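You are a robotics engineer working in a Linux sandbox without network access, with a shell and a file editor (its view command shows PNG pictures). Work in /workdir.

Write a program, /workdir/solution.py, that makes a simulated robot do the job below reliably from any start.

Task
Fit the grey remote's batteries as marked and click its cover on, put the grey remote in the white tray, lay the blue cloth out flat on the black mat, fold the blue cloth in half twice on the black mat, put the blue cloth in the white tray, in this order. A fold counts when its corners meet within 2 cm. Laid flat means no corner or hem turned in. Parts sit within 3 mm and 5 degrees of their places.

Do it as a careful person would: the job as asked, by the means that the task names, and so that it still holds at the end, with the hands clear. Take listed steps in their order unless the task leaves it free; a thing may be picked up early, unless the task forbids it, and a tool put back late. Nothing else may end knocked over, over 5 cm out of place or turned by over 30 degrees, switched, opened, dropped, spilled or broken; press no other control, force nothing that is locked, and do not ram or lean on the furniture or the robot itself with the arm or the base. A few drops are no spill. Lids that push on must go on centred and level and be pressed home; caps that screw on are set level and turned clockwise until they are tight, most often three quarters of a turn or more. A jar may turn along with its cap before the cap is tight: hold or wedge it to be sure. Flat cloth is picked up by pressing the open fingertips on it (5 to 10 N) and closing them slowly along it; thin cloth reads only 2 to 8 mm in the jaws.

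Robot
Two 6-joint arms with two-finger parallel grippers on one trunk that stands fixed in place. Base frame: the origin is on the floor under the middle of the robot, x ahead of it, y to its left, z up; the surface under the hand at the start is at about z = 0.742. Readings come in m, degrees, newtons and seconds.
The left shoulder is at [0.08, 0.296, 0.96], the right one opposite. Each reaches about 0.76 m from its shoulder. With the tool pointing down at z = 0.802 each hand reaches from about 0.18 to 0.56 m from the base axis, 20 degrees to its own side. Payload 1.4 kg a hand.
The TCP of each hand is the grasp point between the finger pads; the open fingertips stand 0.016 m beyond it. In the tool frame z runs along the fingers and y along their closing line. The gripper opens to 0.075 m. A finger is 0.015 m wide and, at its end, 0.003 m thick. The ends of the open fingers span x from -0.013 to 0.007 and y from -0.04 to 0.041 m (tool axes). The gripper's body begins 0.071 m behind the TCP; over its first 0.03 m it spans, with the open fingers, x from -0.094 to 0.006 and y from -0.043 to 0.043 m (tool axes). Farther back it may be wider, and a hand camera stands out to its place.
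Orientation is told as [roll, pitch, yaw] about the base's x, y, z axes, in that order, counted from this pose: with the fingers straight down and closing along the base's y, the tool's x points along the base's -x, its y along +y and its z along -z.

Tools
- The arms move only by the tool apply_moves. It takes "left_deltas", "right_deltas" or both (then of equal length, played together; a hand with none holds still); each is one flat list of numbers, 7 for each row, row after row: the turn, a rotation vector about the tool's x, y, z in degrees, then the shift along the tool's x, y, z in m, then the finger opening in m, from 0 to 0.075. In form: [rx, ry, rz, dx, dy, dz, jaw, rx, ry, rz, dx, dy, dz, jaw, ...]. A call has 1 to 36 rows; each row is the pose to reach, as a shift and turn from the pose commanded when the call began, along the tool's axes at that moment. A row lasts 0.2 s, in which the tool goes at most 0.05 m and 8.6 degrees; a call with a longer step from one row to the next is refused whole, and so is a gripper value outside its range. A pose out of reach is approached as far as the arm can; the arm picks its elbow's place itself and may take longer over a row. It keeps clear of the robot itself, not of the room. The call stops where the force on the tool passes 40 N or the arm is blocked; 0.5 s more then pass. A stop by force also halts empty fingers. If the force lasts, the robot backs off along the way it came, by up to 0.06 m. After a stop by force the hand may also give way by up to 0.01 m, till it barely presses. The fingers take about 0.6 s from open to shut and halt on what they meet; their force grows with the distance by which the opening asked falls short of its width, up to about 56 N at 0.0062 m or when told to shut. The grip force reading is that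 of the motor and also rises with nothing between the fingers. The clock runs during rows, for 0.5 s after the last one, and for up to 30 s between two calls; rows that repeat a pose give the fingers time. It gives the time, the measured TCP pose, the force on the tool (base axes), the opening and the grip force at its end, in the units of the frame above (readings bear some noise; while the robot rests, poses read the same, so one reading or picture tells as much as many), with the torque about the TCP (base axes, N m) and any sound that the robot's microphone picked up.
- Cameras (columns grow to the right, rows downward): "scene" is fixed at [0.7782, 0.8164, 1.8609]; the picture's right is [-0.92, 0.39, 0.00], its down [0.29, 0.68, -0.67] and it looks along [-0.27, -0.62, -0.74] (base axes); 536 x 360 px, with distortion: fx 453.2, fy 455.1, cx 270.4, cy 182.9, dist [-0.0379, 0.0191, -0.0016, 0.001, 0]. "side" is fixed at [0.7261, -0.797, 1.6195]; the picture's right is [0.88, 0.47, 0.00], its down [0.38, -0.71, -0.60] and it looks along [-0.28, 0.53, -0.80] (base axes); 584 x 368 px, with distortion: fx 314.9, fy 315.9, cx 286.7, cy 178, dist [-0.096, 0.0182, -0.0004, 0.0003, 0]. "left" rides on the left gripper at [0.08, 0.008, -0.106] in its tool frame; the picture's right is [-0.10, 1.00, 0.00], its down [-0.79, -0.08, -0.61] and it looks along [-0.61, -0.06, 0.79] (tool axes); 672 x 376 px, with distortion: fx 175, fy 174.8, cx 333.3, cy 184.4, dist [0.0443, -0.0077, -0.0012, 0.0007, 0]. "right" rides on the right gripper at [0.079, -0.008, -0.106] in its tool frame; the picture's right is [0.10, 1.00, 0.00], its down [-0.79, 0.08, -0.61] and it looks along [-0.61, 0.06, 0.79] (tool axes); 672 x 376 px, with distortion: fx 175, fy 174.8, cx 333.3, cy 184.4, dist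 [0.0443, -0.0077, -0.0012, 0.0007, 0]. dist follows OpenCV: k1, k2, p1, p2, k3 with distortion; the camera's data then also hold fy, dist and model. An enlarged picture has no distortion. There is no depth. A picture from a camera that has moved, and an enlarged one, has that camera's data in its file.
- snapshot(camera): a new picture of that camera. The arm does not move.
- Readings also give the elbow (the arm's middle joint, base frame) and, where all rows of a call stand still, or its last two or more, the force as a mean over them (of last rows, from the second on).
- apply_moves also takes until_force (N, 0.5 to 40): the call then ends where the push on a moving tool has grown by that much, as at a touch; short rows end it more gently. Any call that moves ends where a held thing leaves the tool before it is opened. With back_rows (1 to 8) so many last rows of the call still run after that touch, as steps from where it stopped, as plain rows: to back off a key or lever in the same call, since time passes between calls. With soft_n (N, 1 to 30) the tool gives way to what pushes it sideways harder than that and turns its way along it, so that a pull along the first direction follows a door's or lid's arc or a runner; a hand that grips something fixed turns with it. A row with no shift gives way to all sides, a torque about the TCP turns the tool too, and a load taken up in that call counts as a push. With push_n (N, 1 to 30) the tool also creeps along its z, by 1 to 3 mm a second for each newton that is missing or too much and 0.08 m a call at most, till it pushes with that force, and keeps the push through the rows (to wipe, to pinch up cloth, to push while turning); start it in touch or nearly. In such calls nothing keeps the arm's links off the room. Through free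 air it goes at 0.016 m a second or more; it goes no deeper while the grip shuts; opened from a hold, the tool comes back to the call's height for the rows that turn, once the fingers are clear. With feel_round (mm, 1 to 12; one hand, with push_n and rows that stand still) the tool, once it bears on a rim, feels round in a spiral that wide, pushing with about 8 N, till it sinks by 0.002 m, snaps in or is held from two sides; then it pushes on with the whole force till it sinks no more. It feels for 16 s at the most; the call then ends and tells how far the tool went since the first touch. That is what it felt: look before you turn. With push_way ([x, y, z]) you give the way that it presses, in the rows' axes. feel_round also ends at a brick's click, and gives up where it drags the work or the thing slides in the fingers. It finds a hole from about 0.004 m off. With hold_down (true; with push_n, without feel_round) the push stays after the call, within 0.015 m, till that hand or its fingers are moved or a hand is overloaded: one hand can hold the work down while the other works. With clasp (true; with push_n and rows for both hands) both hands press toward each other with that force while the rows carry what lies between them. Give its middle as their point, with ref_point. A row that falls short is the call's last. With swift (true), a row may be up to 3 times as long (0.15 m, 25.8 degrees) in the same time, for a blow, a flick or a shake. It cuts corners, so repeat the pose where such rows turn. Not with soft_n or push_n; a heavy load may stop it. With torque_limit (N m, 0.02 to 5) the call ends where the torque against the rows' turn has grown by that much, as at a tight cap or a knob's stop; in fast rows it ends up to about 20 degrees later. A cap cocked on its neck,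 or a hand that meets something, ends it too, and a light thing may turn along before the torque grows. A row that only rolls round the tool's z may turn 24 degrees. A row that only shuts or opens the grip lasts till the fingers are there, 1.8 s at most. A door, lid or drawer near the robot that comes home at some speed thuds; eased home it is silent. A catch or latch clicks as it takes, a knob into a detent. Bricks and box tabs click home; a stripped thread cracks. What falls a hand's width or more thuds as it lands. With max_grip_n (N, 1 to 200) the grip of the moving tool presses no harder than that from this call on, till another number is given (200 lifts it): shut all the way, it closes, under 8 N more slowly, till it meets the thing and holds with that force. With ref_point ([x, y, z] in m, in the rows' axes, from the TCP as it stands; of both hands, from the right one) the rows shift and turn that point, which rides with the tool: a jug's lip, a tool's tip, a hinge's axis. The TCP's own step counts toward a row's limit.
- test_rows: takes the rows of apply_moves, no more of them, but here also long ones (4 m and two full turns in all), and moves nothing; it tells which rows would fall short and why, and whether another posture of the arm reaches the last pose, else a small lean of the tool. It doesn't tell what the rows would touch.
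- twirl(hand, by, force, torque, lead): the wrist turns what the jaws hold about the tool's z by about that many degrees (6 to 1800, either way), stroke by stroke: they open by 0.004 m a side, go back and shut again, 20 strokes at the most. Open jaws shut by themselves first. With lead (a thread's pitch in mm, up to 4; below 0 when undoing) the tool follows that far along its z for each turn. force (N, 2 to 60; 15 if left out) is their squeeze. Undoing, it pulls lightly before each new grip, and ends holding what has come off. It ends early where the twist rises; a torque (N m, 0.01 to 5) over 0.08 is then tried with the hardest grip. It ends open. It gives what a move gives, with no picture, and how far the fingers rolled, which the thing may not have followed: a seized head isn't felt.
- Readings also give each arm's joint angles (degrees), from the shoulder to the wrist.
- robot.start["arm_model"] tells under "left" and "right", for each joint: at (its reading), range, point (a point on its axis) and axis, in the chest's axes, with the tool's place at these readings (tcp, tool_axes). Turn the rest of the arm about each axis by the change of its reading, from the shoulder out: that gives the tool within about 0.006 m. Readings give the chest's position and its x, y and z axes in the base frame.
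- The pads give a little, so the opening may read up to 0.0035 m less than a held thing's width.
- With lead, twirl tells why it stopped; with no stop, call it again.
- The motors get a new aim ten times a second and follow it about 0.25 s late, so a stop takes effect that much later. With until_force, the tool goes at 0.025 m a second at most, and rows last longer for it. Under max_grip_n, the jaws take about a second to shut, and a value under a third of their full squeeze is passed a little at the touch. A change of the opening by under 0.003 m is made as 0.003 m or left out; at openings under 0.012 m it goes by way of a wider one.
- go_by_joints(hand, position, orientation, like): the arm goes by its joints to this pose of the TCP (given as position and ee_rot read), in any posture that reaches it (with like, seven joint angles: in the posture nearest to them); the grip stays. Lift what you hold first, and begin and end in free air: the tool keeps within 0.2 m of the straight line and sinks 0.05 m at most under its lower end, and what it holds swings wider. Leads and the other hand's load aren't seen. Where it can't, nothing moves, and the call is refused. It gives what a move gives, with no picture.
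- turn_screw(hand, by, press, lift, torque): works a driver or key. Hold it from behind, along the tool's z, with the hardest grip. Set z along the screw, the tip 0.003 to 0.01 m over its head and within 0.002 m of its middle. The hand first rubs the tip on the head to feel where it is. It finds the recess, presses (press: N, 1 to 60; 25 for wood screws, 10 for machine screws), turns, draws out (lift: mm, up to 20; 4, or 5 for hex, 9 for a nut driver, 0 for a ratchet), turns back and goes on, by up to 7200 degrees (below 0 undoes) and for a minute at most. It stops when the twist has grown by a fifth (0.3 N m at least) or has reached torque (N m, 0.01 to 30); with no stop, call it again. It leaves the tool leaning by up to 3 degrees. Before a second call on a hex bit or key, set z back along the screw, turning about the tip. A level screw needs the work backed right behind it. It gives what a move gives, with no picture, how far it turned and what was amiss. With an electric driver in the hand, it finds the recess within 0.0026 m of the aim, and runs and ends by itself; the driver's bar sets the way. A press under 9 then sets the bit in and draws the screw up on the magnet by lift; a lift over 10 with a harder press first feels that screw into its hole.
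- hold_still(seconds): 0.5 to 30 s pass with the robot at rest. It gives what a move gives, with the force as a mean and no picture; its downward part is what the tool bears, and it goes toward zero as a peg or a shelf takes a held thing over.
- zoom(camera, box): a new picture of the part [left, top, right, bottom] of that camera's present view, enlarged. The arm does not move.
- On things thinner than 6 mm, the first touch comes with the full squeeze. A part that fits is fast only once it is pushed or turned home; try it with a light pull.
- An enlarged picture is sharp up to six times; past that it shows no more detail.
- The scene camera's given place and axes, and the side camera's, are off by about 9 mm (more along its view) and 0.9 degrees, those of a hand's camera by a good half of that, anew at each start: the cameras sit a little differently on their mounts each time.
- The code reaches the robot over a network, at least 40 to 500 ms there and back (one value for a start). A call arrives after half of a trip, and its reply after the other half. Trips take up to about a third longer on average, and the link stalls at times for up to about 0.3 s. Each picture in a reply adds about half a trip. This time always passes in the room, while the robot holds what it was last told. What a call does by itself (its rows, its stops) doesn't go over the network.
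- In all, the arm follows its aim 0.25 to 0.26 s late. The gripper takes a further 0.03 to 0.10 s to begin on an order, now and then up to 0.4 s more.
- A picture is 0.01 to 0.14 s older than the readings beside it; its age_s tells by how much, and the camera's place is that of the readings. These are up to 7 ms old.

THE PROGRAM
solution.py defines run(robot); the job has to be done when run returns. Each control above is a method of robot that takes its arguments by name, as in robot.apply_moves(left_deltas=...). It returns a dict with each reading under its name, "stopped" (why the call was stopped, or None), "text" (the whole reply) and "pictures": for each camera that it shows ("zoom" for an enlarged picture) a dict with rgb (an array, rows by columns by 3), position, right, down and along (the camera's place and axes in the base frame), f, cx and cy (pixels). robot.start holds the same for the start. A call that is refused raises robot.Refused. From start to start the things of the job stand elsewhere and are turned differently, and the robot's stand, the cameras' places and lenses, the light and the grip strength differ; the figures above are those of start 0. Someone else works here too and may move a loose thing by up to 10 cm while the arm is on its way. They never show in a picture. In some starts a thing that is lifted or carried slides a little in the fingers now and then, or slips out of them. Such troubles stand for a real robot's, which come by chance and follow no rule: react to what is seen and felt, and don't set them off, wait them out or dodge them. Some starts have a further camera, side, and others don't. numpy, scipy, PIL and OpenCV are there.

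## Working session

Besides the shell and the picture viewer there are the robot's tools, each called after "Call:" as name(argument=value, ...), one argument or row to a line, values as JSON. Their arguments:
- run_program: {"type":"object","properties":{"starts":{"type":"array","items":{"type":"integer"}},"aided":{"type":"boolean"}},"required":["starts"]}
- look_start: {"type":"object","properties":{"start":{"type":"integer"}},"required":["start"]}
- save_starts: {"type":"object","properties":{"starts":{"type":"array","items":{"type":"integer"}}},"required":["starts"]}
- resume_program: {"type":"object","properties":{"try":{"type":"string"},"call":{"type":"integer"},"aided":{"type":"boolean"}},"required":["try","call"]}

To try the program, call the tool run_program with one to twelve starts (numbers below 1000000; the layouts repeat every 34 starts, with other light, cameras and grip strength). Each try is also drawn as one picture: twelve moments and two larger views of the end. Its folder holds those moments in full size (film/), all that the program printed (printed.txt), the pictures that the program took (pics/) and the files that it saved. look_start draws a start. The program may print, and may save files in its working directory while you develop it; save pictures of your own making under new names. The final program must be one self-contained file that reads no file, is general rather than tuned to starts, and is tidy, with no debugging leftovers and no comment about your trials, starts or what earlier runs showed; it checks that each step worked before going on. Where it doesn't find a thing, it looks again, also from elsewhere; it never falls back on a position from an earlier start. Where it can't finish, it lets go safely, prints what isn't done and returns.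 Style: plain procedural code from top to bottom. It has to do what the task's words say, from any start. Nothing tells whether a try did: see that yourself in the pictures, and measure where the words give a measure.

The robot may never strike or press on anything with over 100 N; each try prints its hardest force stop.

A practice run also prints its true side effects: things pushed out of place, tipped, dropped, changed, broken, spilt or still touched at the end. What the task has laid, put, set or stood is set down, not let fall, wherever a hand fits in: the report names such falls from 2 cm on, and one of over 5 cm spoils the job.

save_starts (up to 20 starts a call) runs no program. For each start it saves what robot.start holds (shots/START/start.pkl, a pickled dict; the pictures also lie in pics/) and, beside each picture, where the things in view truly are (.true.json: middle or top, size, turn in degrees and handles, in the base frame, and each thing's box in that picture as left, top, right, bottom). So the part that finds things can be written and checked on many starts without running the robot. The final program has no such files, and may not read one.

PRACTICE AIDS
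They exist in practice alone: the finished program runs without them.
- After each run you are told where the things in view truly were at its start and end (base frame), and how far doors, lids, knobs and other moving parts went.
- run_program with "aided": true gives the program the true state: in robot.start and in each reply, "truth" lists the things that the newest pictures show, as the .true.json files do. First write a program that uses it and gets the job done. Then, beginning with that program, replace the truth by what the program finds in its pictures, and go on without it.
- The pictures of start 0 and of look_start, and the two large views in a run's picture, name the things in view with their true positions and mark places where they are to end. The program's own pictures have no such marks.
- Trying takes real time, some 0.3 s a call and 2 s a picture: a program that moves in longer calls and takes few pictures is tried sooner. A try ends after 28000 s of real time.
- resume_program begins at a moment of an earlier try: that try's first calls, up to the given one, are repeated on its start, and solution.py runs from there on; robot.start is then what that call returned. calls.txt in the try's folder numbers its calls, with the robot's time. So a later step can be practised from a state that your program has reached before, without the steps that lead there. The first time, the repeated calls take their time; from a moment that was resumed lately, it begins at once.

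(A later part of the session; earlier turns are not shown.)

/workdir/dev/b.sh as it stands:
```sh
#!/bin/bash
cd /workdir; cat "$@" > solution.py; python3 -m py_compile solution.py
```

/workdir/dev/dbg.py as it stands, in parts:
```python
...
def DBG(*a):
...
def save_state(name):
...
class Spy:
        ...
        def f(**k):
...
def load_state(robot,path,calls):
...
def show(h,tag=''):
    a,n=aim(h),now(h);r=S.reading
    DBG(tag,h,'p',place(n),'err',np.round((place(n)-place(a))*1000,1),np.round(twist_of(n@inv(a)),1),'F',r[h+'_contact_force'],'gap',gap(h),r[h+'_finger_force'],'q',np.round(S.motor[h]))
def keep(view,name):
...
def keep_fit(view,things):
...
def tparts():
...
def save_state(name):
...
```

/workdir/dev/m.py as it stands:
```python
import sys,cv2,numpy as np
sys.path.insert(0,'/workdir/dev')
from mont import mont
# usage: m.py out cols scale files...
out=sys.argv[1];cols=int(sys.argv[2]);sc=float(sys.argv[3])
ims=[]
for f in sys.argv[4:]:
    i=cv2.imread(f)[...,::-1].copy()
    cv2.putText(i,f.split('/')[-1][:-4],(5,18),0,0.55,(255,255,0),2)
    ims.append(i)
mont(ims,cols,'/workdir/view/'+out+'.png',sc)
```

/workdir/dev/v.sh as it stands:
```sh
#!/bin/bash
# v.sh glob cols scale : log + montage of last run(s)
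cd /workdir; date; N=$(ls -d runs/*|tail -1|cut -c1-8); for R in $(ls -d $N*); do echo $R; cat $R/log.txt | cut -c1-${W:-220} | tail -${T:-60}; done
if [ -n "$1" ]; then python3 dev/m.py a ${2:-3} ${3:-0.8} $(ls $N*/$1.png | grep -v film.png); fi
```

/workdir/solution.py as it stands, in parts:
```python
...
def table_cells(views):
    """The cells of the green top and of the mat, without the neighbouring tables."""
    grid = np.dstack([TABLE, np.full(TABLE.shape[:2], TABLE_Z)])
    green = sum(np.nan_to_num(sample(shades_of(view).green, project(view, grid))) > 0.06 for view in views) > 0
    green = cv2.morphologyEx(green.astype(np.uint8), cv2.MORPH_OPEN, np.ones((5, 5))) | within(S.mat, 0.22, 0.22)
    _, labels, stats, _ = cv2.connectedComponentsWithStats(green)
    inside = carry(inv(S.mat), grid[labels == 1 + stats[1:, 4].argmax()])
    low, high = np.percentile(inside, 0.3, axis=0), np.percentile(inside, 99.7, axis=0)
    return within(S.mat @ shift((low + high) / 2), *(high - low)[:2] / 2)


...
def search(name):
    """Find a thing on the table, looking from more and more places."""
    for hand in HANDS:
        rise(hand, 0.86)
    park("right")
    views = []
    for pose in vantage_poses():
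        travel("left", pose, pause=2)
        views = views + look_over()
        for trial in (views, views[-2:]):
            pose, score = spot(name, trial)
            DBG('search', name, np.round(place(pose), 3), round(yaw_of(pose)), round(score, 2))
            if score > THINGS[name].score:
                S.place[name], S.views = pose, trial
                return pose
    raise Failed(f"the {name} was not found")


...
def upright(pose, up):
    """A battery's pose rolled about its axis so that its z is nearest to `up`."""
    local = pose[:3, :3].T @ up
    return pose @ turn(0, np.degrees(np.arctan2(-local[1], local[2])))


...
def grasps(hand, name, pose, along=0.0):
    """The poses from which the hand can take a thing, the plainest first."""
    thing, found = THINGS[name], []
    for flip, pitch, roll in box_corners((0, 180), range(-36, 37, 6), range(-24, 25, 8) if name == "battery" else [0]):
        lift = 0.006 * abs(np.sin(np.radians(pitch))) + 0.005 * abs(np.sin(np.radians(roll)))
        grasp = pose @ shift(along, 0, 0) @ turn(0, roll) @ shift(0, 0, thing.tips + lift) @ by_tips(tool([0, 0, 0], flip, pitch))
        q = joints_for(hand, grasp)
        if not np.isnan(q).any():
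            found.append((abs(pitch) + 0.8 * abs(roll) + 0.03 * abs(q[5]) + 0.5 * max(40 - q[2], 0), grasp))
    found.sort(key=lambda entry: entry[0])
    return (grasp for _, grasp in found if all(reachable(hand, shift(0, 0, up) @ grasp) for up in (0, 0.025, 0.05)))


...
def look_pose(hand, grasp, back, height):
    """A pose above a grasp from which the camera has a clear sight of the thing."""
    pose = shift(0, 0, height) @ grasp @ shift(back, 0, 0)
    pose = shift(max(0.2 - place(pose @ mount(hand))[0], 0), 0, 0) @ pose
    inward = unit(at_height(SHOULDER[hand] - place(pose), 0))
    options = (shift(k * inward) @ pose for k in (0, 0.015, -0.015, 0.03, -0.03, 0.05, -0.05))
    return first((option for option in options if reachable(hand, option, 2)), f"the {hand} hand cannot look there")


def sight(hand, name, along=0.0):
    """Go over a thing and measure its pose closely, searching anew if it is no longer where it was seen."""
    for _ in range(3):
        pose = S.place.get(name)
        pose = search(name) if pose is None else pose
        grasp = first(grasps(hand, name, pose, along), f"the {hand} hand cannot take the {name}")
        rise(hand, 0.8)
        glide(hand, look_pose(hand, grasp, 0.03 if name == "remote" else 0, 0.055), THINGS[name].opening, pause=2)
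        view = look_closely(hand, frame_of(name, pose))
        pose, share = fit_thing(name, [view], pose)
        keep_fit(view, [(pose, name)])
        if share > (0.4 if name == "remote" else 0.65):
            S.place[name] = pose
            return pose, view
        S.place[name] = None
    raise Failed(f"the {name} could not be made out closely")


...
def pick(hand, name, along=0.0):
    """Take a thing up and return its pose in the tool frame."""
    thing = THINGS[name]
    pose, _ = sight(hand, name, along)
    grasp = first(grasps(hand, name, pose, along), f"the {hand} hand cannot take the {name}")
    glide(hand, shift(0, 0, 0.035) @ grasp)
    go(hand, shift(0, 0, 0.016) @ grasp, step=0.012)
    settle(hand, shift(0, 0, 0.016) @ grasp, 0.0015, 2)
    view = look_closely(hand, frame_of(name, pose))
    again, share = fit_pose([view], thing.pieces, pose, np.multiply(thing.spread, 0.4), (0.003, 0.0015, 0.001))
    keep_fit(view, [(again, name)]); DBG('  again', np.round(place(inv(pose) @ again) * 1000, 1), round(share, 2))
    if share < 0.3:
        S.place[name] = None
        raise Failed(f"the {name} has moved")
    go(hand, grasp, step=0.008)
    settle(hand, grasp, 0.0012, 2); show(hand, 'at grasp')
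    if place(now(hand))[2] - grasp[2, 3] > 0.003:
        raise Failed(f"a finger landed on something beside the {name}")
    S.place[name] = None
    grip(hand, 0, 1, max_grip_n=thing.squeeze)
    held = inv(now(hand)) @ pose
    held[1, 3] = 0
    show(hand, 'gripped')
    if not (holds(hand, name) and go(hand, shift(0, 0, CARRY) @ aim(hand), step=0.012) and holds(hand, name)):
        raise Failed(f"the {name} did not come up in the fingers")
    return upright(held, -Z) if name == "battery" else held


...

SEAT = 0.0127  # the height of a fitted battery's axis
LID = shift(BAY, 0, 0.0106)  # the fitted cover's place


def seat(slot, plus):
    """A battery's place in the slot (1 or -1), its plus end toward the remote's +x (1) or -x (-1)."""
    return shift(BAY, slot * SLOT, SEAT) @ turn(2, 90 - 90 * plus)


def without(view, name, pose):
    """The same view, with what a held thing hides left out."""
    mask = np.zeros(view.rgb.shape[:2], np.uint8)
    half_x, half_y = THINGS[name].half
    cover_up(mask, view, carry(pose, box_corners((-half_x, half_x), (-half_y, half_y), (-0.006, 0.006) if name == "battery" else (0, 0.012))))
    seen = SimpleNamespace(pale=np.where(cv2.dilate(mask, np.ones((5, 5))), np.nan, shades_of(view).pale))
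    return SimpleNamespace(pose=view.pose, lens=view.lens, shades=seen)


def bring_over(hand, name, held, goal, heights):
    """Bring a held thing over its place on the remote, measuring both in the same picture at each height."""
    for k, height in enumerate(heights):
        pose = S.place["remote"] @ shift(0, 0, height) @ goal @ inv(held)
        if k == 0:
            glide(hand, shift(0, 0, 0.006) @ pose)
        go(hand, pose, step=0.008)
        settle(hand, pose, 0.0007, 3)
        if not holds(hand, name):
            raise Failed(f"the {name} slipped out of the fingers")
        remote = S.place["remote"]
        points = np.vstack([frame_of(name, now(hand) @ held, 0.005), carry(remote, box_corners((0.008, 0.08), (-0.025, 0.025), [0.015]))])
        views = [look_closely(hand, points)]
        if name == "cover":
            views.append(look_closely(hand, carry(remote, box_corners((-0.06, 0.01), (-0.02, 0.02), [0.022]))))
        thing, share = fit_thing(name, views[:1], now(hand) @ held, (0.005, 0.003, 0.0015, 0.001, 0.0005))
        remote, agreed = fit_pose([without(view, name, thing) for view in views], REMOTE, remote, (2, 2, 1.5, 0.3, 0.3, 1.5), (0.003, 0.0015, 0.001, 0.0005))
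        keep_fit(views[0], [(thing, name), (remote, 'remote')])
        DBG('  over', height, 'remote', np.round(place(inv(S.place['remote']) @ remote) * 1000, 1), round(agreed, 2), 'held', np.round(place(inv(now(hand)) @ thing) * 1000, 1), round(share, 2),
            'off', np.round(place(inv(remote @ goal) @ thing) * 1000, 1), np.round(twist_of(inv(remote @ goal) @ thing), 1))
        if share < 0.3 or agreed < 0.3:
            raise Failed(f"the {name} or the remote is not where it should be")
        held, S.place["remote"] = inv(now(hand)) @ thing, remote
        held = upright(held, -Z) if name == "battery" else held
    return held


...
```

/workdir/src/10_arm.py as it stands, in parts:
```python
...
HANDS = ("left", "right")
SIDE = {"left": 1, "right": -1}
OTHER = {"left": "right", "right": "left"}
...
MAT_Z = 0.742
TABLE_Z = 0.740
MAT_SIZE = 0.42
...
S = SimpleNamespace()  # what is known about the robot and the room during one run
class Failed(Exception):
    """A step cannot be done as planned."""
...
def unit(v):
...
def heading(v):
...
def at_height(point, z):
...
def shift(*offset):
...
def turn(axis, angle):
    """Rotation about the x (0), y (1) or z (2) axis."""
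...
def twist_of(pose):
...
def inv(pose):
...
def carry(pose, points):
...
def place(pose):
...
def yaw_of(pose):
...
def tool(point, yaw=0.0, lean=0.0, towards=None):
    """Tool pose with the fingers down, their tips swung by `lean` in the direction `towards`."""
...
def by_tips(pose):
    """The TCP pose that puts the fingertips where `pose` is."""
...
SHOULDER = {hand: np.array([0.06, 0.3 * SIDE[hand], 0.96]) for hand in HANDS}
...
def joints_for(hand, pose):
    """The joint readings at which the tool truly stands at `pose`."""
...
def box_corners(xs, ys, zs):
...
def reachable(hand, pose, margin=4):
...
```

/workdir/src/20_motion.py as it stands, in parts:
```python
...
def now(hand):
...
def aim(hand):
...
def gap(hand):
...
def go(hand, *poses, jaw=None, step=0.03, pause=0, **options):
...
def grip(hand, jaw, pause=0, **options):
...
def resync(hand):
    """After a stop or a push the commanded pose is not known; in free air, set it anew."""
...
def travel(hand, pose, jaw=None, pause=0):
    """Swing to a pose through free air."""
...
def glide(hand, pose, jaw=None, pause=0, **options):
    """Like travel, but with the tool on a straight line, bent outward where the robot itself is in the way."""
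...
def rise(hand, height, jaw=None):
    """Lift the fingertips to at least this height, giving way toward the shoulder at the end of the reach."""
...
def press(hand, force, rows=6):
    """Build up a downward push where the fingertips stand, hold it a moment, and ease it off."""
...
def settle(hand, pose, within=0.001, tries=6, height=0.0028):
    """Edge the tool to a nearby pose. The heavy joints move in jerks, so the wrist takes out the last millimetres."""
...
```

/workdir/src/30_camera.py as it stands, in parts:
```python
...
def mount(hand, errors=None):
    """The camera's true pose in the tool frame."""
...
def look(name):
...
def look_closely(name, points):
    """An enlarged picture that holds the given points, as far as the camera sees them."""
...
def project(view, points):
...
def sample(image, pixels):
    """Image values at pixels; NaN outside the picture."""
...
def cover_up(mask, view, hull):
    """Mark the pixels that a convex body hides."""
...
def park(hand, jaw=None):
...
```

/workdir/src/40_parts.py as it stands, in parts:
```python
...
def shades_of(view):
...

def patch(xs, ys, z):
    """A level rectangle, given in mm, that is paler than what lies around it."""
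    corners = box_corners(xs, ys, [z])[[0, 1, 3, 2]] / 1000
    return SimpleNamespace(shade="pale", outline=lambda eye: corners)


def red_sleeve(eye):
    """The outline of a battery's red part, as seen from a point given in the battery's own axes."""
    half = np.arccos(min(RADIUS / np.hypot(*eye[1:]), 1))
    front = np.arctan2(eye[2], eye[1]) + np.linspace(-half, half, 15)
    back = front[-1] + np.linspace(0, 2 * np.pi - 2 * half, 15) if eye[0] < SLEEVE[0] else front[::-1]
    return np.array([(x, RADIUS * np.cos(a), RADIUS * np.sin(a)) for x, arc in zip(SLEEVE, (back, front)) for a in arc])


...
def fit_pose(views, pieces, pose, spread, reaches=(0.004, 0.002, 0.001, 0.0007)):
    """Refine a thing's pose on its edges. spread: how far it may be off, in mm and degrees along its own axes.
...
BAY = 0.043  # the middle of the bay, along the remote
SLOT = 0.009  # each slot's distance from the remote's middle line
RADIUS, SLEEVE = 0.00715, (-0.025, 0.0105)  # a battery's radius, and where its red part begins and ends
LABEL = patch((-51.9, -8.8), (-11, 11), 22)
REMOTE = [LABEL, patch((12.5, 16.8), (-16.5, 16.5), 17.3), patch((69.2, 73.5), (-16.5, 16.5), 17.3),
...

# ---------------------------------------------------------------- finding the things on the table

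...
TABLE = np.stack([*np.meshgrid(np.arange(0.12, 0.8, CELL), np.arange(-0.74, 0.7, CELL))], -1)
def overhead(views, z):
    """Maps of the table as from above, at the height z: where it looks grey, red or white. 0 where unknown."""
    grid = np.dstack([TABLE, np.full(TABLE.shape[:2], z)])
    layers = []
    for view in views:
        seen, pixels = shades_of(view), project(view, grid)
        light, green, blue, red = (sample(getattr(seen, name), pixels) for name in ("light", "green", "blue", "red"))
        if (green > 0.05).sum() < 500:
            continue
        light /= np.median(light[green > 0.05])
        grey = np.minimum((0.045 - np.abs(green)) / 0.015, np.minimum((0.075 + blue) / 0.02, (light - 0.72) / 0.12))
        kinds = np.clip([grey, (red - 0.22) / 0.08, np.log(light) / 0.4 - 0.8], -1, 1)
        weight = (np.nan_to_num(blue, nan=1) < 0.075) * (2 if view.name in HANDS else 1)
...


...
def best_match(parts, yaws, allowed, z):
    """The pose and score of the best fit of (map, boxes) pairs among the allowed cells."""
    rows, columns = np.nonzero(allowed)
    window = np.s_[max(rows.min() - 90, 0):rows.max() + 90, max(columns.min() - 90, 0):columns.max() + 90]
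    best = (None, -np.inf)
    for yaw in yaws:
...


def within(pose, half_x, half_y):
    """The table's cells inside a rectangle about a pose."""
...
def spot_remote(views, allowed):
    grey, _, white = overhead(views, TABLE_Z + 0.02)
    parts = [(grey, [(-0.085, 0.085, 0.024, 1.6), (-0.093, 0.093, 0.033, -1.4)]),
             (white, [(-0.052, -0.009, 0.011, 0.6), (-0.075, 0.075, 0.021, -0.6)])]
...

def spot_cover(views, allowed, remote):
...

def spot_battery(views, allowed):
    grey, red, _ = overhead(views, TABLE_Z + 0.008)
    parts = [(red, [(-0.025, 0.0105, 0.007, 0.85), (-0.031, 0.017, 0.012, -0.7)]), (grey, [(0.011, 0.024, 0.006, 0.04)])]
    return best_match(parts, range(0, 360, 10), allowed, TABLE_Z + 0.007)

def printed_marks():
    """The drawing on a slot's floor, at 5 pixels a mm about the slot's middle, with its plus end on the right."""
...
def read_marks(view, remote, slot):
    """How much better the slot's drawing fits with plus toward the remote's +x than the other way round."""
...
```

View /workdir/view/a.png

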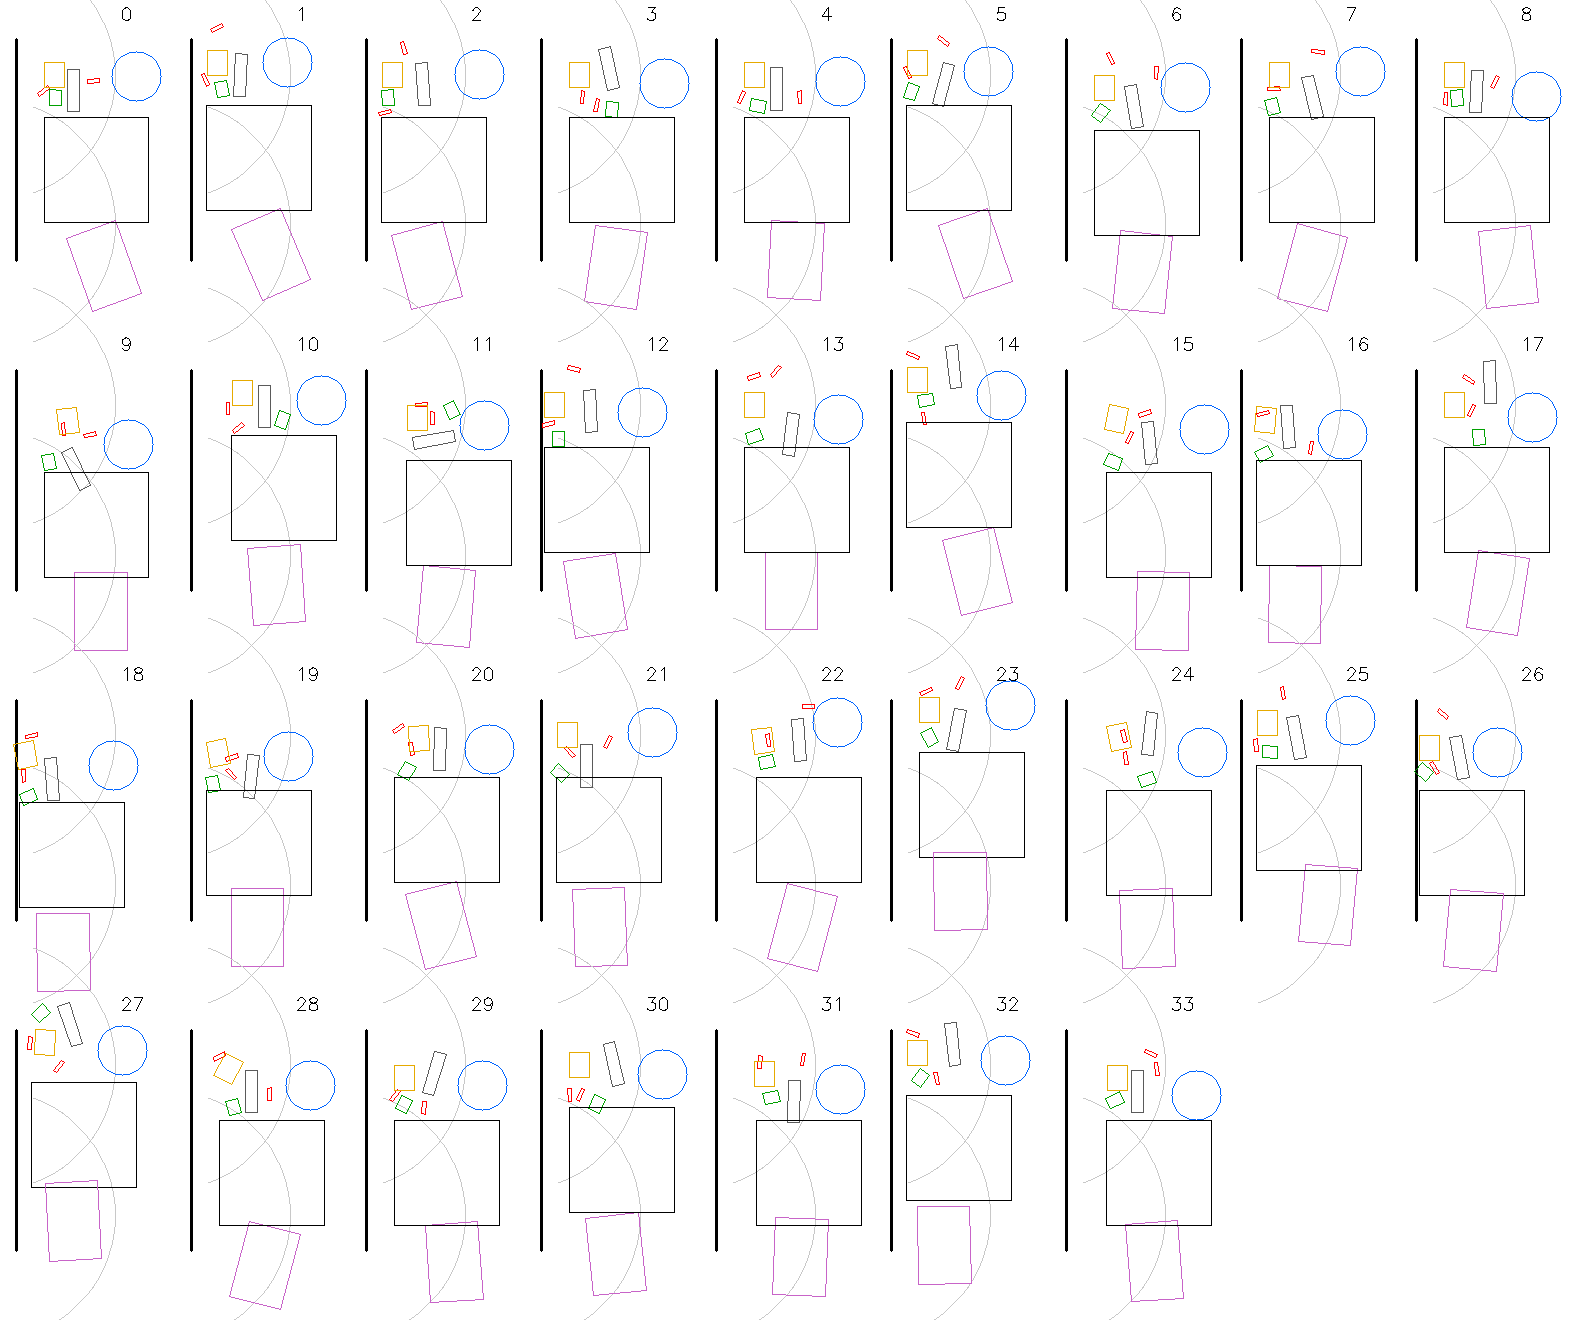

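```bash
cd /workdir; python3 - <<'E'
s=open('src/40_parts.py').read()
a=s.index('def patch(');b=s.index('def red_sleeve')
s=s[:a]+'''def block(xs, ys, zs):
    """A box or a level rectangle, given in mm, that is paler than what lies around it."""
    corners = box_corners(xs, ys, zs) / 1000

    def outline_from(eye):
        flat = (corners[:, :2] - eye[:2]) / (eye[2] - corners[:, 2:])
        return corners[cv2.convexHull(flat.astype(np.float32), returnPoints=False)[:, 0]]

    return SimpleNamespace(shade="pale", outline=outline_from)


'''+s[b:]
a=s.index('LABEL = patch');b=s.index('# ---------------------------------------------------------------- finding')
s=s[:a]+'''SEAT = 0.0127  # the height of a fitted battery's axis
LID = shift(BAY, 0, 0.0106)  # the fitted cover's place
LABEL = block((-51.9, -8.8), (-11, 11), [22])
REMOTE = [LABEL, block((12.5, 16.8), (-16.5, 16.5), [17.3]), block((69.2, 73.5), (-16.5, 16.5), [17.3]),
          block((17, 69), (-1.35, 1.35), [12]), block((12, 74), (17, 23.5), [10.7]), block((12, 74), (-17, -23.5), [10.7])]
CLOSED_REMOTE = [LABEL, block((-83, 83), (-23, 23), (5, 17))]
COVER = [block((-30.1, 30.1), (-23.6, 23.6), [11.4])]
BATTERY = [SimpleNamespace(shade="red", outline=red_sleeve)]
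TRAY = [block((-155, 155), (-105, 105), (0, 25))]


'''+s[b:]
s=s.replace('''where it looks grey, red or white. 0 where unknown."""''','''where it looks grey, red, white or black. 0 where unknown."""''')
s=s.replace("np.log(light) / 0.4 - 0.8], -1, 1)","np.log(light) / 0.4 - 0.8, np.minimum((0.85 - light) / 0.1, (0.2 - red) / 0.05)], -1, 1)")
s=s.replace('''    grey, _, white = overhead(views, TABLE_Z + 0.02)
    parts = [(grey,''','''    grey, red, white, _ = overhead(views, TABLE_Z + 0.02)
    parts = [(np.maximum(grey, red),''')
s=s.replace('''def spot_battery(views, allowed):
    grey, red, _ = overhead(views, TABLE_Z + 0.008)
''','''def spot_battery(views, allowed, fitted):
    grey, red, _, _ = overhead(views, TABLE_Z + 0.009)
    for pose in fitted:
        red[within(pose, 0.033, 0.013)] = -1
''')
s=s.replace('''def printed_marks''','''def spot_tray(views, allowed):
    white = overhead(views, TABLE_Z + 0.012)[2]
    return best_match([(white, [(-0.155, 0.155, 0.105, 2.0), (-0.175, 0.175, 0.125, -1.8)])], range(0, 180, 4), allowed, TABLE_Z)


def printed_marks''')
s=s.replace("window = np.s_[max(rows.min() - 90, 0):rows.max() + 90, max(columns.min() - 90, 0):columns.max() + 90]","window = np.s_[max(rows.min() - 110, 0):rows.max() + 110, max(columns.min() - 110, 0):columns.max() + 110]")
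open('src/40_parts.py','w').write(s)
E
cat > src/50_remote.py <<'E'
# ---------------------------------------------------------------- picking and placing

# For each thing: the pieces that are fitted, the half size, how far a first guess may be off, the scores from which it
# counts as spotted and as made out, the fingertips' height in its frame, its width in the jaws, their opening and squeeze.
THINGS = {
    "remote": SimpleNamespace(pieces=REMOTE, half=(0.085, 0.024), spread=(4, 4, 3, 0.7, 0.7, 4), score=0.8, share=0.35,
                              tips=0.008, width=0.048, opening=0.062, squeeze=45),
    "closed remote": SimpleNamespace(pieces=CLOSED_REMOTE, half=(0.085, 0.024), spread=(4, 4, 3, 0.7, 0.7, 4), score=0.8,
                                     share=0.2, tips=0.005, width=0.048, opening=0.066, squeeze=45),
    "cover": SimpleNamespace(pieces=COVER, half=(0.031, 0.024), spread=(4, 4, 3, 1, 1, 4), score=0.62, share=0.6,
                             tips=0.0035, width=0.048, opening=0.06, squeeze=25),
    "battery": SimpleNamespace(pieces=BATTERY, half=(0.025, 0.008), spread=(4, 4, 4, 0.01, 8, 8), score=0.3, share=0.65,
                               tips=-0.0035, width=0.0143, opening=0.026, squeeze=30),
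    "tray": SimpleNamespace(pieces=TRAY, half=(0.155, 0.105), spread=(15, 15, 1, 0.2, 0.2, 5), score=0.3, share=0.3)}
CARRY = 0.036  # things are carried this high above the table


def vantage_poses(hand):
    """Places from which a hand's camera sees its side of the table, the strip along the robot's platform included."""
    side = SIDE[hand]
    return [tool([x, side * y, z], side * yaw, lean) for x, y, z, yaw, lean in (
        (0.34, 0.38, 0.98, -80, 0), (0.37, 0.1, 0.98, 65, 0), (0.3, 0.2, 1.0, -10, 15), (0.4, 0.4, 1.0, 100, 5), (0.38, -0.02, 1.0, -60, 15))]


def table_cells(views):
    """The cells of the green top and of the mat, without the neighbouring tables."""
    grid = np.dstack([TABLE, np.full(TABLE.shape[:2], TABLE_Z)])
    green = sum(np.nan_to_num(sample(shades_of(view).green, project(view, grid))) > 0.06 for view in views) > 0
    green = cv2.morphologyEx(green.astype(np.uint8), cv2.MORPH_OPEN, np.ones((5, 5))) | within(S.mat, 0.22, 0.22)
    _, labels, stats, _ = cv2.connectedComponentsWithStats(green)
    inside = carry(inv(S.mat), grid[labels == 1 + stats[1:, 4].argmax()])
    low, high = np.percentile(inside, 0.3, axis=0), np.percentile(inside, 99.7, axis=0)
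    return within(S.mat @ shift((low + high) / 2), *(high - low)[:2] / 2)


def look_over(side=1):
    """Pictures of the mat and of the table to its left (1) or right (-1) from all cameras, as the arms stand."""
    area = box_corners((0.17, 0.7), (S.mat[1, 3] - 0.25 * side, S.mat[1, 3] + 0.55 * side), [TABLE_Z])
    return [look_closely(name, area) for name in S.fixed] + [look(hand) for hand in HANDS]


def spot(name, views):
    if name == "tray":
        return spot_tray(views, S.table & ~within(S.mat, 0.2, 0.2))
    if name == "cover":
        return spot_cover(views, S.table, S.place["remote"])
    if name == "battery":
        return spot_battery(views, S.table, [S.place["remote"] @ seat(slot) for slot in S.filled])
    return spot_remote(views, S.table)


def search(hand, name):
    """Find a thing on the table, looking from more and more places."""
    for each in HANDS:
        rise(each, 0.86)
    park(OTHER[hand])
    views = []
    for pose in vantage_poses(hand):
        travel(hand, pose, pause=2)
        views = views + look_over(SIDE[hand])
        for trial in (views, views[-2:]):
            pose, score = spot(name, trial)
            DBG('search', name, np.round(place(pose), 3), round(yaw_of(pose)), round(score, 2))
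            if score > THINGS[name].score:
                S.place[name], S.views = pose, trial
                return pose
    raise Failed(f"the {name} was not found")


def frame_of(name, pose, margin=0.012):
    half_x, half_y = np.add(THINGS[name].half, margin)
    return carry(pose, box_corners((-half_x, half_x), (-half_y, half_y), (0, 0.015)))


def upright(pose, up):
    """A battery's pose rolled about its axis so that its z is nearest to `up`."""
    local = pose[:3, :3].T @ up
    return pose @ turn(0, np.degrees(np.arctan2(-local[1], local[2])))


def fit_thing(name, views, pose, reaches=(0.008, 0.005, 0.003, 0.0015, 0.001, 0.0007), spread=None):
    """The pose that fits the pictures best, of the guess and of the turn that it may be mistaken for."""
    thing, guesses = THINGS[name], [pose]
    if name == "battery":
        guesses.append(pose @ shift(sum(SLEEVE), 0, 0) @ turn(2, 180))
    fits = [fit_pose(views, thing.pieces, guess, spread or thing.spread, reaches) for guess in guesses]
    DBG('  fit', name, [round(float(f[1]), 2) for f in fits])
    return max(fits, key=lambda fit: fit[1])


def first(options, complaint):
    for option in options:
        return option
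    raise Failed(complaint)


def can_lower(hand, pose):
    return all(reachable(hand, shift(0, 0, up) @ pose) for up in (0, 0.025, 0.05))


def grasps(hand, name, pose):
    """The poses from which the hand can take a thing, the plainest first."""
    thing, found = THINGS[name], []
    for flip, pitch, roll in box_corners((0, 180), range(-36, 37, 6), range(-24, 25, 8) if name == "battery" else [0]):
        lift = 0.006 * abs(np.sin(np.radians(pitch))) + 0.005 * abs(np.sin(np.radians(roll)))
        grasp = pose @ shift(-0.004 if "remote" in name else 0, 0, 0) @ turn(0, roll) @ shift(0, 0, thing.tips + lift)
        grasp = grasp @ by_tips(tool([0, 0, 0], flip, pitch))
        q = joints_for(hand, grasp)
        if not np.isnan(q).any():
            found.append((abs(pitch) + 0.8 * abs(roll) + 0.03 * abs(q[5]) + 0.5 * max(40 - q[2], 0), grasp))
    found.sort(key=lambda entry: entry[0])
    return (grasp for _, grasp in found if can_lower(hand, grasp))


def in_hand(name, grasp, pose):
    held = inv(grasp) @ pose
    return upright(held, -Z) if name == "battery" else held


def plan(hand, name, pose, goals):
    """A grasp of the thing at `pose` with which the hand can also set it at one of the goals, and that goal."""
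    options = ((grasp, goal) for grasp in grasps(hand, name, pose) for goal in goals
               if can_lower(hand, goal @ inv(in_hand(name, grasp, pose))))
    return next(options, (None, None))


def look_pose(hand, grasp, back, height):
    """A pose above a grasp from which the camera has a clear sight of the thing."""
    pose = shift(0, 0, height) @ grasp @ shift(back, 0, 0)
    pose = shift(max(0.2 - place(pose @ mount(hand))[0], 0), 0, 0) @ pose
    inward = unit(at_height(SHOULDER[hand] - place(pose), 0))
    options = (shift(k * inward) @ pose for k in (0, 0.015, -0.015, 0.03, -0.03, 0.05, -0.05))
    return first((option for option in options if reachable(hand, option, 2)), f"the {hand} hand cannot look there")


def sight(hand, name, goals=()):
    """Go over a thing and measure its pose closely, searching anew if it is no longer where it was seen."""
    for _ in range(3):
        pose = search(hand, name) if S.place.get(name) is None else S.place[name]
        grasp = plan(hand, name, pose, goals)[0]
        if grasp is None:
            grasp = first(grasps(hand, name, pose), f"the {hand} hand cannot take the {name}")
        rise(hand, 0.8)
        glide(hand, look_pose(hand, grasp, 0.03 if "remote" in name else 0, 0.055), THINGS[name].opening, pause=2)
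        view = look_closely(hand, frame_of(name, pose))
        pose, share = fit_thing(name, [view], pose)
        keep_fit(view, [(pose, name)])
        S.place[name] = pose if share > THINGS[name].share else None
        if S.place[name] is not None:
            return view
    raise Failed(f"the {name} could not be made out closely")


def holds(hand, name):
    return THINGS[name].width - 0.005 < gap(hand) < THINGS[name].width + 0.003


def pick(hand, name, grasp):
    """Take up the thing that has just been sighted."""
    thing, pose = THINGS[name], S.place[name]
    S.place[name] = None
    glide(hand, shift(0, 0, 0.035) @ grasp)
    go(hand, shift(0, 0, 0.018) @ grasp, step=0.01, pause=1)
    settle(hand, shift(0, 0, 0.018) @ grasp, 0.0015, 3)
    view = look_closely(hand, frame_of(name, pose))
    again, share = fit_pose([view], thing.pieces, pose, np.multiply(thing.spread, 0.4), (0.003, 0.0015, 0.001))
    keep_fit(view, [(again, name)]); DBG('  again', np.round(place(inv(pose) @ again) * 1000, 1), round(share, 2))
    if share < thing.share / 2:
        raise Failed(f"the {name} has moved")
    go(hand, grasp, step=0.006, pause=1)
    settle(hand, grasp, 0.0018, 2); show(hand, 'at grasp')
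    if place(now(hand))[2] - grasp[2, 3] > 0.0035:
        raise Failed(f"a finger landed on something beside the {name}")
    grip(hand, 0, 1, max_grip_n=thing.squeeze)
    held = inv(now(hand)) @ pose
    held[1, 3] = 0
    S.load = SimpleNamespace(hand=hand, name=name, held=upright(held, -Z) if name == "battery" else held, back=now(hand))
    if not (holds(hand, name) and go(hand, shift(0, 0, CARRY) @ aim(hand), step=0.012) and holds(hand, name)):
        raise Failed(f"the {name} did not come up in the fingers")


def check_load():
    if not holds(S.load.hand, S.load.name):
        raise Failed(f"the {S.load.name} slipped out of the fingers")


def release(wider=0.01):
    hand, S.load, width = S.load.hand, None, THINGS[S.load.name].width
    grip(hand, width + wider, 1)
    rise(hand, 0.8)
    resync(hand)


def put_down(goal):
    """Carry the held thing to a place, see how it lies in the fingers by now, and set it down."""
    load = S.load
    glide(load.hand, shift(0, 0, CARRY) @ goal @ inv(load.held), pause=1)
    check_load()
    pose = now(load.hand) @ load.held
    view = look_closely(load.hand, frame_of(load.name, pose))
    pose, share = fit_thing(load.name, [view], pose, spread=(5, 0.5, 2, 0.3, 3, 0.7))
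    keep_fit(view, [(pose, load.name)]); DBG('  slid', np.round(place(inv(load.held) @ inv(now(load.hand)) @ pose) * 1000, 1))
    if share > THINGS[load.name].share / 2 and load.name != "battery":
        load.held = inv(now(load.hand)) @ pose
    down = goal @ inv(load.held)
    go(load.hand, shift(0, 0, 0.026) @ down, shift(0, 0, -0.002) @ down, step=0.008, pause=1); show(load.hand, 'put down')
    check_load()
    S.place[load.name] = goal
    release()


def work_spots(name):
    """Free places on the mat for a thing, lying across the left arm's reach, the handiest first."""
    taken = overhead(S.views, MAT_Z + 0.006)[3] < -0.3
    taken &= within(S.mat, 0.2, 0.2) & ~within(S.place[name], *np.add(THINGS[name].half, 0.02))
    if name != "remote" and S.place.get("remote") is not None:
        taken |= within(S.place["remote"], 0.095, 0.035)
    taken = np.insert(TABLE[cv2.erode(taken.astype(np.uint8), np.ones((3, 3))) > 0], 2, 0, 1)
    half, spots = np.array(THINGS[name].half), []
    for x, y, turned in box_corners(*[np.arange(-0.18, 0.19, 0.02)] * 2, (-110, -90, -70, 70, 90, 110)):
        point = carry(S.mat, [x, y, 0.007 if name == "battery" else 0])
        pose = shift(point) @ turn(2, heading(point - SHOULDER["left"]) + turned)
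        if np.abs(carry(inv(S.mat), frame_of(name, pose, 0.008))[:, :2]).max() < MAT_SIZE / 2:
            spots.append((np.hypot(point[0] - 0.36, point[1] - 0.02) + 0.001 * abs(abs(turned) - 90), pose))
    spots.sort(key=lambda entry: entry[0])
    return [pose for _, pose in spots[:400] if not (np.abs(carry(inv(pose), taken)[:, :2]) < half + 0.025).all(1).any()][:30]


def move_to_mat(hand, name):
    """Move the thing that has just been sighted to a handy place on the mat."""
    grasp, goal = plan(hand, name, S.place[name], work_spots(name))
    if grasp is None:
        raise Failed(f"there is no free place for the {name}")
    pick(hand, name, grasp)
    put_down(goal)


def fetch(hand, name, goals):
    """Take a thing up so that it can be set at one of the goals, shifting it to a handier place first if need be."""
    for _ in range(2):
        sight(hand, name, goals)
        grasp, goal = plan(hand, name, S.place[name], goals)
        if grasp is not None:
            pick(hand, name, grasp)
            return goal
        move_to_mat(hand, name)
    raise Failed(f"the {name} cannot be taken in a fitting way")


# ---------------------------------------------------------------- the remote

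def seat(slot):
    """A battery's place in the slot (1 or -1), turned as that slot's marks say."""
    return shift(BAY, slot * SLOT, SEAT) @ turn(2, 0 if S.marks[slot] > 0 else 180)


def handy(remote):
    """Whether the remote lies wholly on the mat, with room for the left hand to work on it from either end."""
    on_mat = np.abs(carry(inv(S.mat), frame_of("remote", remote, 0))[:, :2]).max() < MAT_SIZE / 2
    bay = remote @ shift(BAY, 0, 0.03)
    return on_mat and all(can_lower("left", bay @ tool([0, 0, 0], flip)) for flip in (0, 180))


def ready_remote():
    """Sight the remote and, if it doesn't lie handy, move it."""
    view = sight("left", "remote")
    if not handy(S.place["remote"]):
        move_to_mat("left", "remote")
        view = sight("left", "remote")
    return view


def read_slots():
    """Read the way round that each slot's drawing asks for, looking from more places till it is plain."""
    view = ready_remote()
    S.marks = {1: 0.0, -1: 0.0}
    for flip, back in ((0, 0), (180, 0), (0, 0.03), (180, 0.03), (0, -0.03)):
        for slot in S.marks:
            S.marks[slot] += read_marks(view, S.place["remote"], slot)
        DBG('marks', S.marks)
        if min(np.abs(list(S.marks.values()))) > 0.12:
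            return
        glide("left", look_pose("left", S.place["remote"] @ tool([BAY, 0, 0.025], flip), back, 0.04), pause=2)
        view = look_closely("left", frame_of("remote", S.place["remote"]))
        S.place["remote"], _ = fit_thing("remote", [view], S.place["remote"])
    raise Failed("the marks in the remote could not be read")


def without(view, name, pose):
    """The same view, with what a held thing hides left out."""
    mask = np.zeros(view.rgb.shape[:2], np.uint8)
    half_x, half_y = THINGS[name].half
    cover_up(mask, view, carry(pose, box_corners((-half_x, half_x), (-half_y, half_y), (-0.006, 0.006) if name == "battery" else (0, 0.012))))
    seen = SimpleNamespace(pale=np.where(cv2.dilate(mask, np.ones((5, 5))), np.nan, shades_of(view).pale))
    return SimpleNamespace(pose=view.pose, lens=view.lens, shades=seen)


def measure_both(goal):
    """Measure the held thing and the remote under it in the same picture."""
    load, remote = S.load, S.place["remote"]
    hand, name = load.hand, load.name
    check_load()
    points = np.vstack([frame_of(name, now(hand) @ load.held, 0.005), carry(remote, box_corners((0.008, 0.08), (-0.025, 0.025), [0.015]))])
    views = [look_closely(hand, points)]
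    if name == "cover":
        views.append(look_closely(hand, carry(remote, box_corners((-0.06, 0.01), (-0.02, 0.02), [0.022]))))
    thing, share = fit_thing(name, views[:1], now(hand) @ load.held, (0.006, 0.003, 0.0015, 0.001, 0.0005), (3, 0.5, 1, 0.3, 2, 1))
    remote, agreed = fit_pose([without(view, name, thing) for view in views], REMOTE, remote, (2, 2, 1.5, 0.3, 0.3, 1.5), (0.003, 0.0015, 0.001, 0.0005))
    keep_fit(views[0], [(thing, name), (remote, 'remote')])
    DBG('  over remote', np.round(place(inv(S.place['remote']) @ remote) * 1000, 1), round(agreed, 2), 'held', np.round(place(inv(now(hand)) @ thing) * 1000, 1), round(share, 2),
        'off', np.round(place(inv(remote @ goal) @ thing) * 1000, 1), np.round(twist_of(inv(remote @ goal) @ thing), 1))
    if share < 0.28 or agreed < 0.3:
        S.place["remote"] = None
        raise Failed(f"the {name} or the remote is not where it should be")
    load.held, S.place["remote"] = in_hand(name, now(hand), thing), remote


def hover(goal, height, along=0.0):
    """Hold the thing exactly over its place on the remote."""
    hand = S.load.hand
    pose = S.place["remote"] @ shift(along, 0, height) @ goal @ inv(S.load.held)
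    go(hand, pose, step=0.006, pause=1)
    settle(hand, pose, 0.0006, 4)


def snaps(hand, forces):
    """Press harder and harder till a snap is heard."""
    S.heard.clear()
    for force in forces:
        press(hand, force); DBG('  press', force, S.heard)
        if any("snap" in sound or "click" in sound for sound in S.heard):
            return True
    return False


def push_home(goal, clear, catch):
    """Lower the held thing to the catch of its place and press it in; where it lands on a rim, try a little farther along."""
    hand = S.load.hand
    glide(hand, S.place["remote"] @ shift(0, 0, 0.034) @ goal @ inv(S.load.held))
    hover(goal, 0.028)
    measure_both(goal)
    for along in (0, 0.0017, -0.0017, 0, 0.003, -0.003):
        hover(goal, clear, along)
        measure_both(goal)
        hover(goal, clear, along)
        pose = S.place["remote"] @ shift(along, 0, catch) @ goal @ inv(S.load.held)
        go(hand, pose, step=0.003, pause=2)
        DBG('  lowered', along, np.round(place(inv(S.place["remote"] @ goal) @ now(hand) @ S.load.held) * 1000, 1), S.reading[hand + '_contact_force']); tparts()
        if place(now(hand))[2] - pose[2, 3] < 0.0027 and snaps(hand, (11, 18, 26)):
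            return
        go(hand, shift(0, 0, clear - catch + 0.006) @ pose, step=0.007)
    raise Failed(f"the {S.load.name} did not go into its place")


def fit_battery(slot):
    if S.place.get("remote") is None:
        ready_remote()
    fetch("left", "battery", [S.place["remote"] @ seat(slot)])
    push_home(seat(slot), 0.015, 0.006)
    release(0.004)
    S.filled.append(slot)


def fit_cover():
    if S.place.get("remote") is None:
        ready_remote()
    goal = fetch("left", "cover", [S.place["remote"] @ LID @ turn(2, flip) for flip in (0, 180)])
E
cat > dev/e9.py <<'E'


@guard
def run(robot):
    st=int(os.getcwd().split('start')[-1]);load_state(robot,'/workdir/runs/026_start%d/cal.pkl'%st,39); h='left'
    S.place={};S.filled=[];S.load=None;S.table=table_cells(look_over())
    read_slots();tparts()
    for slot in(1,-1): fit_battery(slot);tparts()
    S.views=look_over();save_state('two')
E
dev/b.sh src/[1-5]*.py dev/dbg.py dev/e9.py
```

```text
(no output)
```

Call:
resume_program(
  try="026_start0",
  call=39,
  aided=true,
)

```text
start 0: the program ran to its end; ended at 226 s after 113 calls; force stops 0; side effects: none; picture: runs/039_start0/film.png
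truly, at the start (base frame, m): grey remote middle [0.394, 0.238, 0.751], turned -89.0 degrees; red battery middle [0.274, 0.236, 0.747], turned -140.0 degrees; red battery middle [0.474, 0.276, 0.747], turned 5.0 degrees; battery cover middle [0.322, 0.209, 0.746], turned -93.0 degrees; white tray top [0.516, -0.465, 0.744], turned -70.0 degrees; blue cloth middle [0.645, 0.296, 0.763], its own corners [[0.549, 0.357, 0.741], [0.558, 0.257, 0.741], [0.701, 0.225, 0.746], [0.655, 0.39, 0.741]], 23% lying open; black mat top [0.486, -0.08, 0.742], turned -90.0 degrees; battery rest middle [0.319, 0.3, 0.745], turned -90.0 degrees
truly, at the end (base frame, m): grey remote middle [0.362, 0.024, 0.753], turned 46.0 degrees; red battery middle [0.339, -0.012, 0.756], turned 47.0 degrees; red battery middle [0.326, 0.0, 0.756], turned 46.0 degrees; battery cover middle [0.322, 0.209, 0.746], turned -93.0 degrees; white tray top [0.516, -0.465, 0.744], turned -70.0 degrees; blue cloth middle [0.645, 0.296, 0.763], its own corners [[0.549, 0.357, 0.741], [0.558, 0.257, 0.741], [0.701, 0.225, 0.746], [0.655, 0.39, 0.741]], 23% lying open; black mat top [0.486, -0.08, 0.742], turned -90.0 degrees; battery rest middle [0.319, 0.3, 0.745], turned -90.0 degrees; white tray middle [0.516, -0.465, 0.752], turned -70.0 degrees; round lens middle [0.336, -0.755, 0.758], turned -90.0 degrees; round lens middle [0.386, -0.755, 0.758], turned -90.0 degrees
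```

```bash
cd /workdir; dev/v.sh '[fp][0-9]*' 4 0.58
```

```text
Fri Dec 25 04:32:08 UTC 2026
runs/039_start0
[   85|  14] search remote [0.39  0.228 0.74 ] 90 1.35
[   90|  18]   fit remote [0.8]
[   93|  21]   again [-0.3  0.5  0. ] 0.8
[   96|  23] at grasp left p [0.3928 0.2254 0.7657] err [ 0.7 -0.  -1. ] [ 0.  -0.1 -0.1] F [0.4, -0.2, 2.2] gap 0.0621 0.1 q [ 16.  35. 111.  36.  87. -70.]
[  104|  34]   fit remote [0.69]
[  104|  34]   slid [ 1.2 -0.6 -0.1]
[  106|  37] put down left p [0.3663 0.0152 0.768 ] err [-0.9  0.7  5. ] [0.2 0.2 0.2] F [0.8, 0.4, 6.7] gap 0.0474 43.1 q [35. 46. 91. 46. 87. 83.]
[  111|  42]   fit remote [0.71]
[  111|  42] marks {1: np.float32(-0.40398413), -1: np.float32(-0.4015591)}
[  111|  43] TRUE [('red', [-93.0, -213.0, 5.0], -6, 0), ('red', [-261.0, -97.0, 5.0], 139, 0), ('bat', [-107.0, -160.0, 4.0], 41, 0)]
[  120|  54] search battery [0.272 0.23  0.747] -140 0.58
[  127|  61]   fit battery [0.98, 0.79]
[  130|  64]   again [-0.2  0.1 -0.1] 0.97
[  132|  65] at grasp left p [0.27   0.2278 0.7614] err [-0.5  0.8 -0.3] [-0.1  0.   0.1] F [0.6, 1.2, 2.7] gap 0.0255 0.1 q [  7.  20. 139.  23.  88.  49.]
[  149|  86]   fit battery [0.47, 0.17]
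[  149|  86]   over remote [ 1.8  0.9 -0.5] 0.81 held [-1.5  0.8 10.8] 0.47 off [-0.1  2.2 26.4] [ 0.6  0.1 -0.1]
[  151|  90]   fit battery [0.47, 0.2]
[  151|  90]   over remote [0.2 0.7 0.2] 0.81 held [-1.4  0.9 10.9] 0.47 off [-1.1  1.5 14.6] [ 0.4 -0.3  0.4]
[  156|  95]   lowered 0 [-0.3 -0.6 10.8] [-1.1, 2.2, 4.8]
[  156|  96] TRUE [('red', [43.0, 10.0, 25.0], -180, 10), ('red', [-261.0, -97.0, 5.0], 139, 0), ('bat', [-107.0, -160.0, 4.0], 41, 0)]
[  160| 102]   fit battery [0.47, 0.17]
[  160| 102]   over remote [ 0.4 -0.2 -0.1] 0.78 held [-1.4  0.8 10.8] 0.47 off [-3.3  0.5 12.8] [ 0.1  0.8 -0.1]
[  163| 105]   lowered 0.0017 [-0.4 -0.7 11. ] [-1.2, 1.6, 4.5]
[  163| 106] TRUE [('red', [44.0, 9.0, 25.0], -180, 9), ('red', [-261.0, -97.0, 5.0], 139, 0), ('bat', [-107.0, -160.0, 4.0], 41, 0)]
[  171| 115]   fit battery [0.53, 0.17]
[  171| 115]   over remote [-2.3  0.1 -0.3] 0.77 held [-1.3  0.8 10.7] 0.53 off [ 0.3  0.8 12.4] [ 0.2 -0.1 -0.5]
[  177| 121]   lowered -0.0017 [ 1.2 -0.2  5.6] [-0.7, 0.0, 1.6]
[  177| 122] TRUE [('red', [43.0, 9.0, 19.0], -179, 9), ('red', [-259.0, -97.0, 5.0], 139, 0), ('bat', [-105.0, -160.0, 4.0], 41, 0)]
[  177| 125]    >> call 113 ['heard: snap']
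[  181| 127]   press 11 ['heard: snap']
[  183| 130] TRUE [('red', [43.0, 9.0, 14.0], -179, 9), ('red', [-259.0, -94.0, 5.0], 139, 0), ('bat', [-105.0, -157.0, 4.0], 41, 0)]
[  189| 138] search battery [0.47  0.268 0.747] 0 0.54
[  196| 143]   fit battery [0.97, 0.68]
[  199| 146]   again [ 0.1  0.1 -0.8] 0.99
[  201| 148] at grasp left p [0.4711 0.2688 0.763 ] err [0.6 0.3 0.3] [ 0.   0.1 -0.1] F [0.9, -0.2, 2.3] gap 0.0264 0.1 q [ 1. 54. 76. 50. 88.  9.]
[  211| 162]   fit battery [0.8, 0.49]
[  211| 162]   over remote [ 2.8 -1.1  0.9] 0.32 held [-1.   0.6 12. ] 0.8 off [ 3.8  0.4 22.4] [ 0.2 -1.9  0.1]
[  213| 164]   fit battery [0.83, 0.51]
[  213| 164]   over remote [-0.  -0.3  1.2] 0.32 held [-0.1  1.  10.7] 0.83 off [-0.2  0.9 13.9] [ 0.1  1.9 -0.9]
[  218| 169]   lowered 0 [ 0.5 -0.4  6.5] [0.1, -0.2, 1.3]
[  218| 169] TRUE [('red', [43.0, 9.0, 14.0], -179, 9), ('red', [42.0, -6.0, 23.0], -179, 12), ('bat', [-105.0, -157.0, 4.0], 41, 0)]
[  218| 172]    >> call 144 ['heard: snap']
[  222| 173]   press 11 ['heard: snap']
[  224| 175] TRUE [('red', [42.0, 8.0, 14.0], -179, 10), ('red', [42.0, -9.0, 14.0], -180, 10), ('bat', [-105.0, -157.0, 4.0], 41, 0)]
[  224| 178] STATE two call 152
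```

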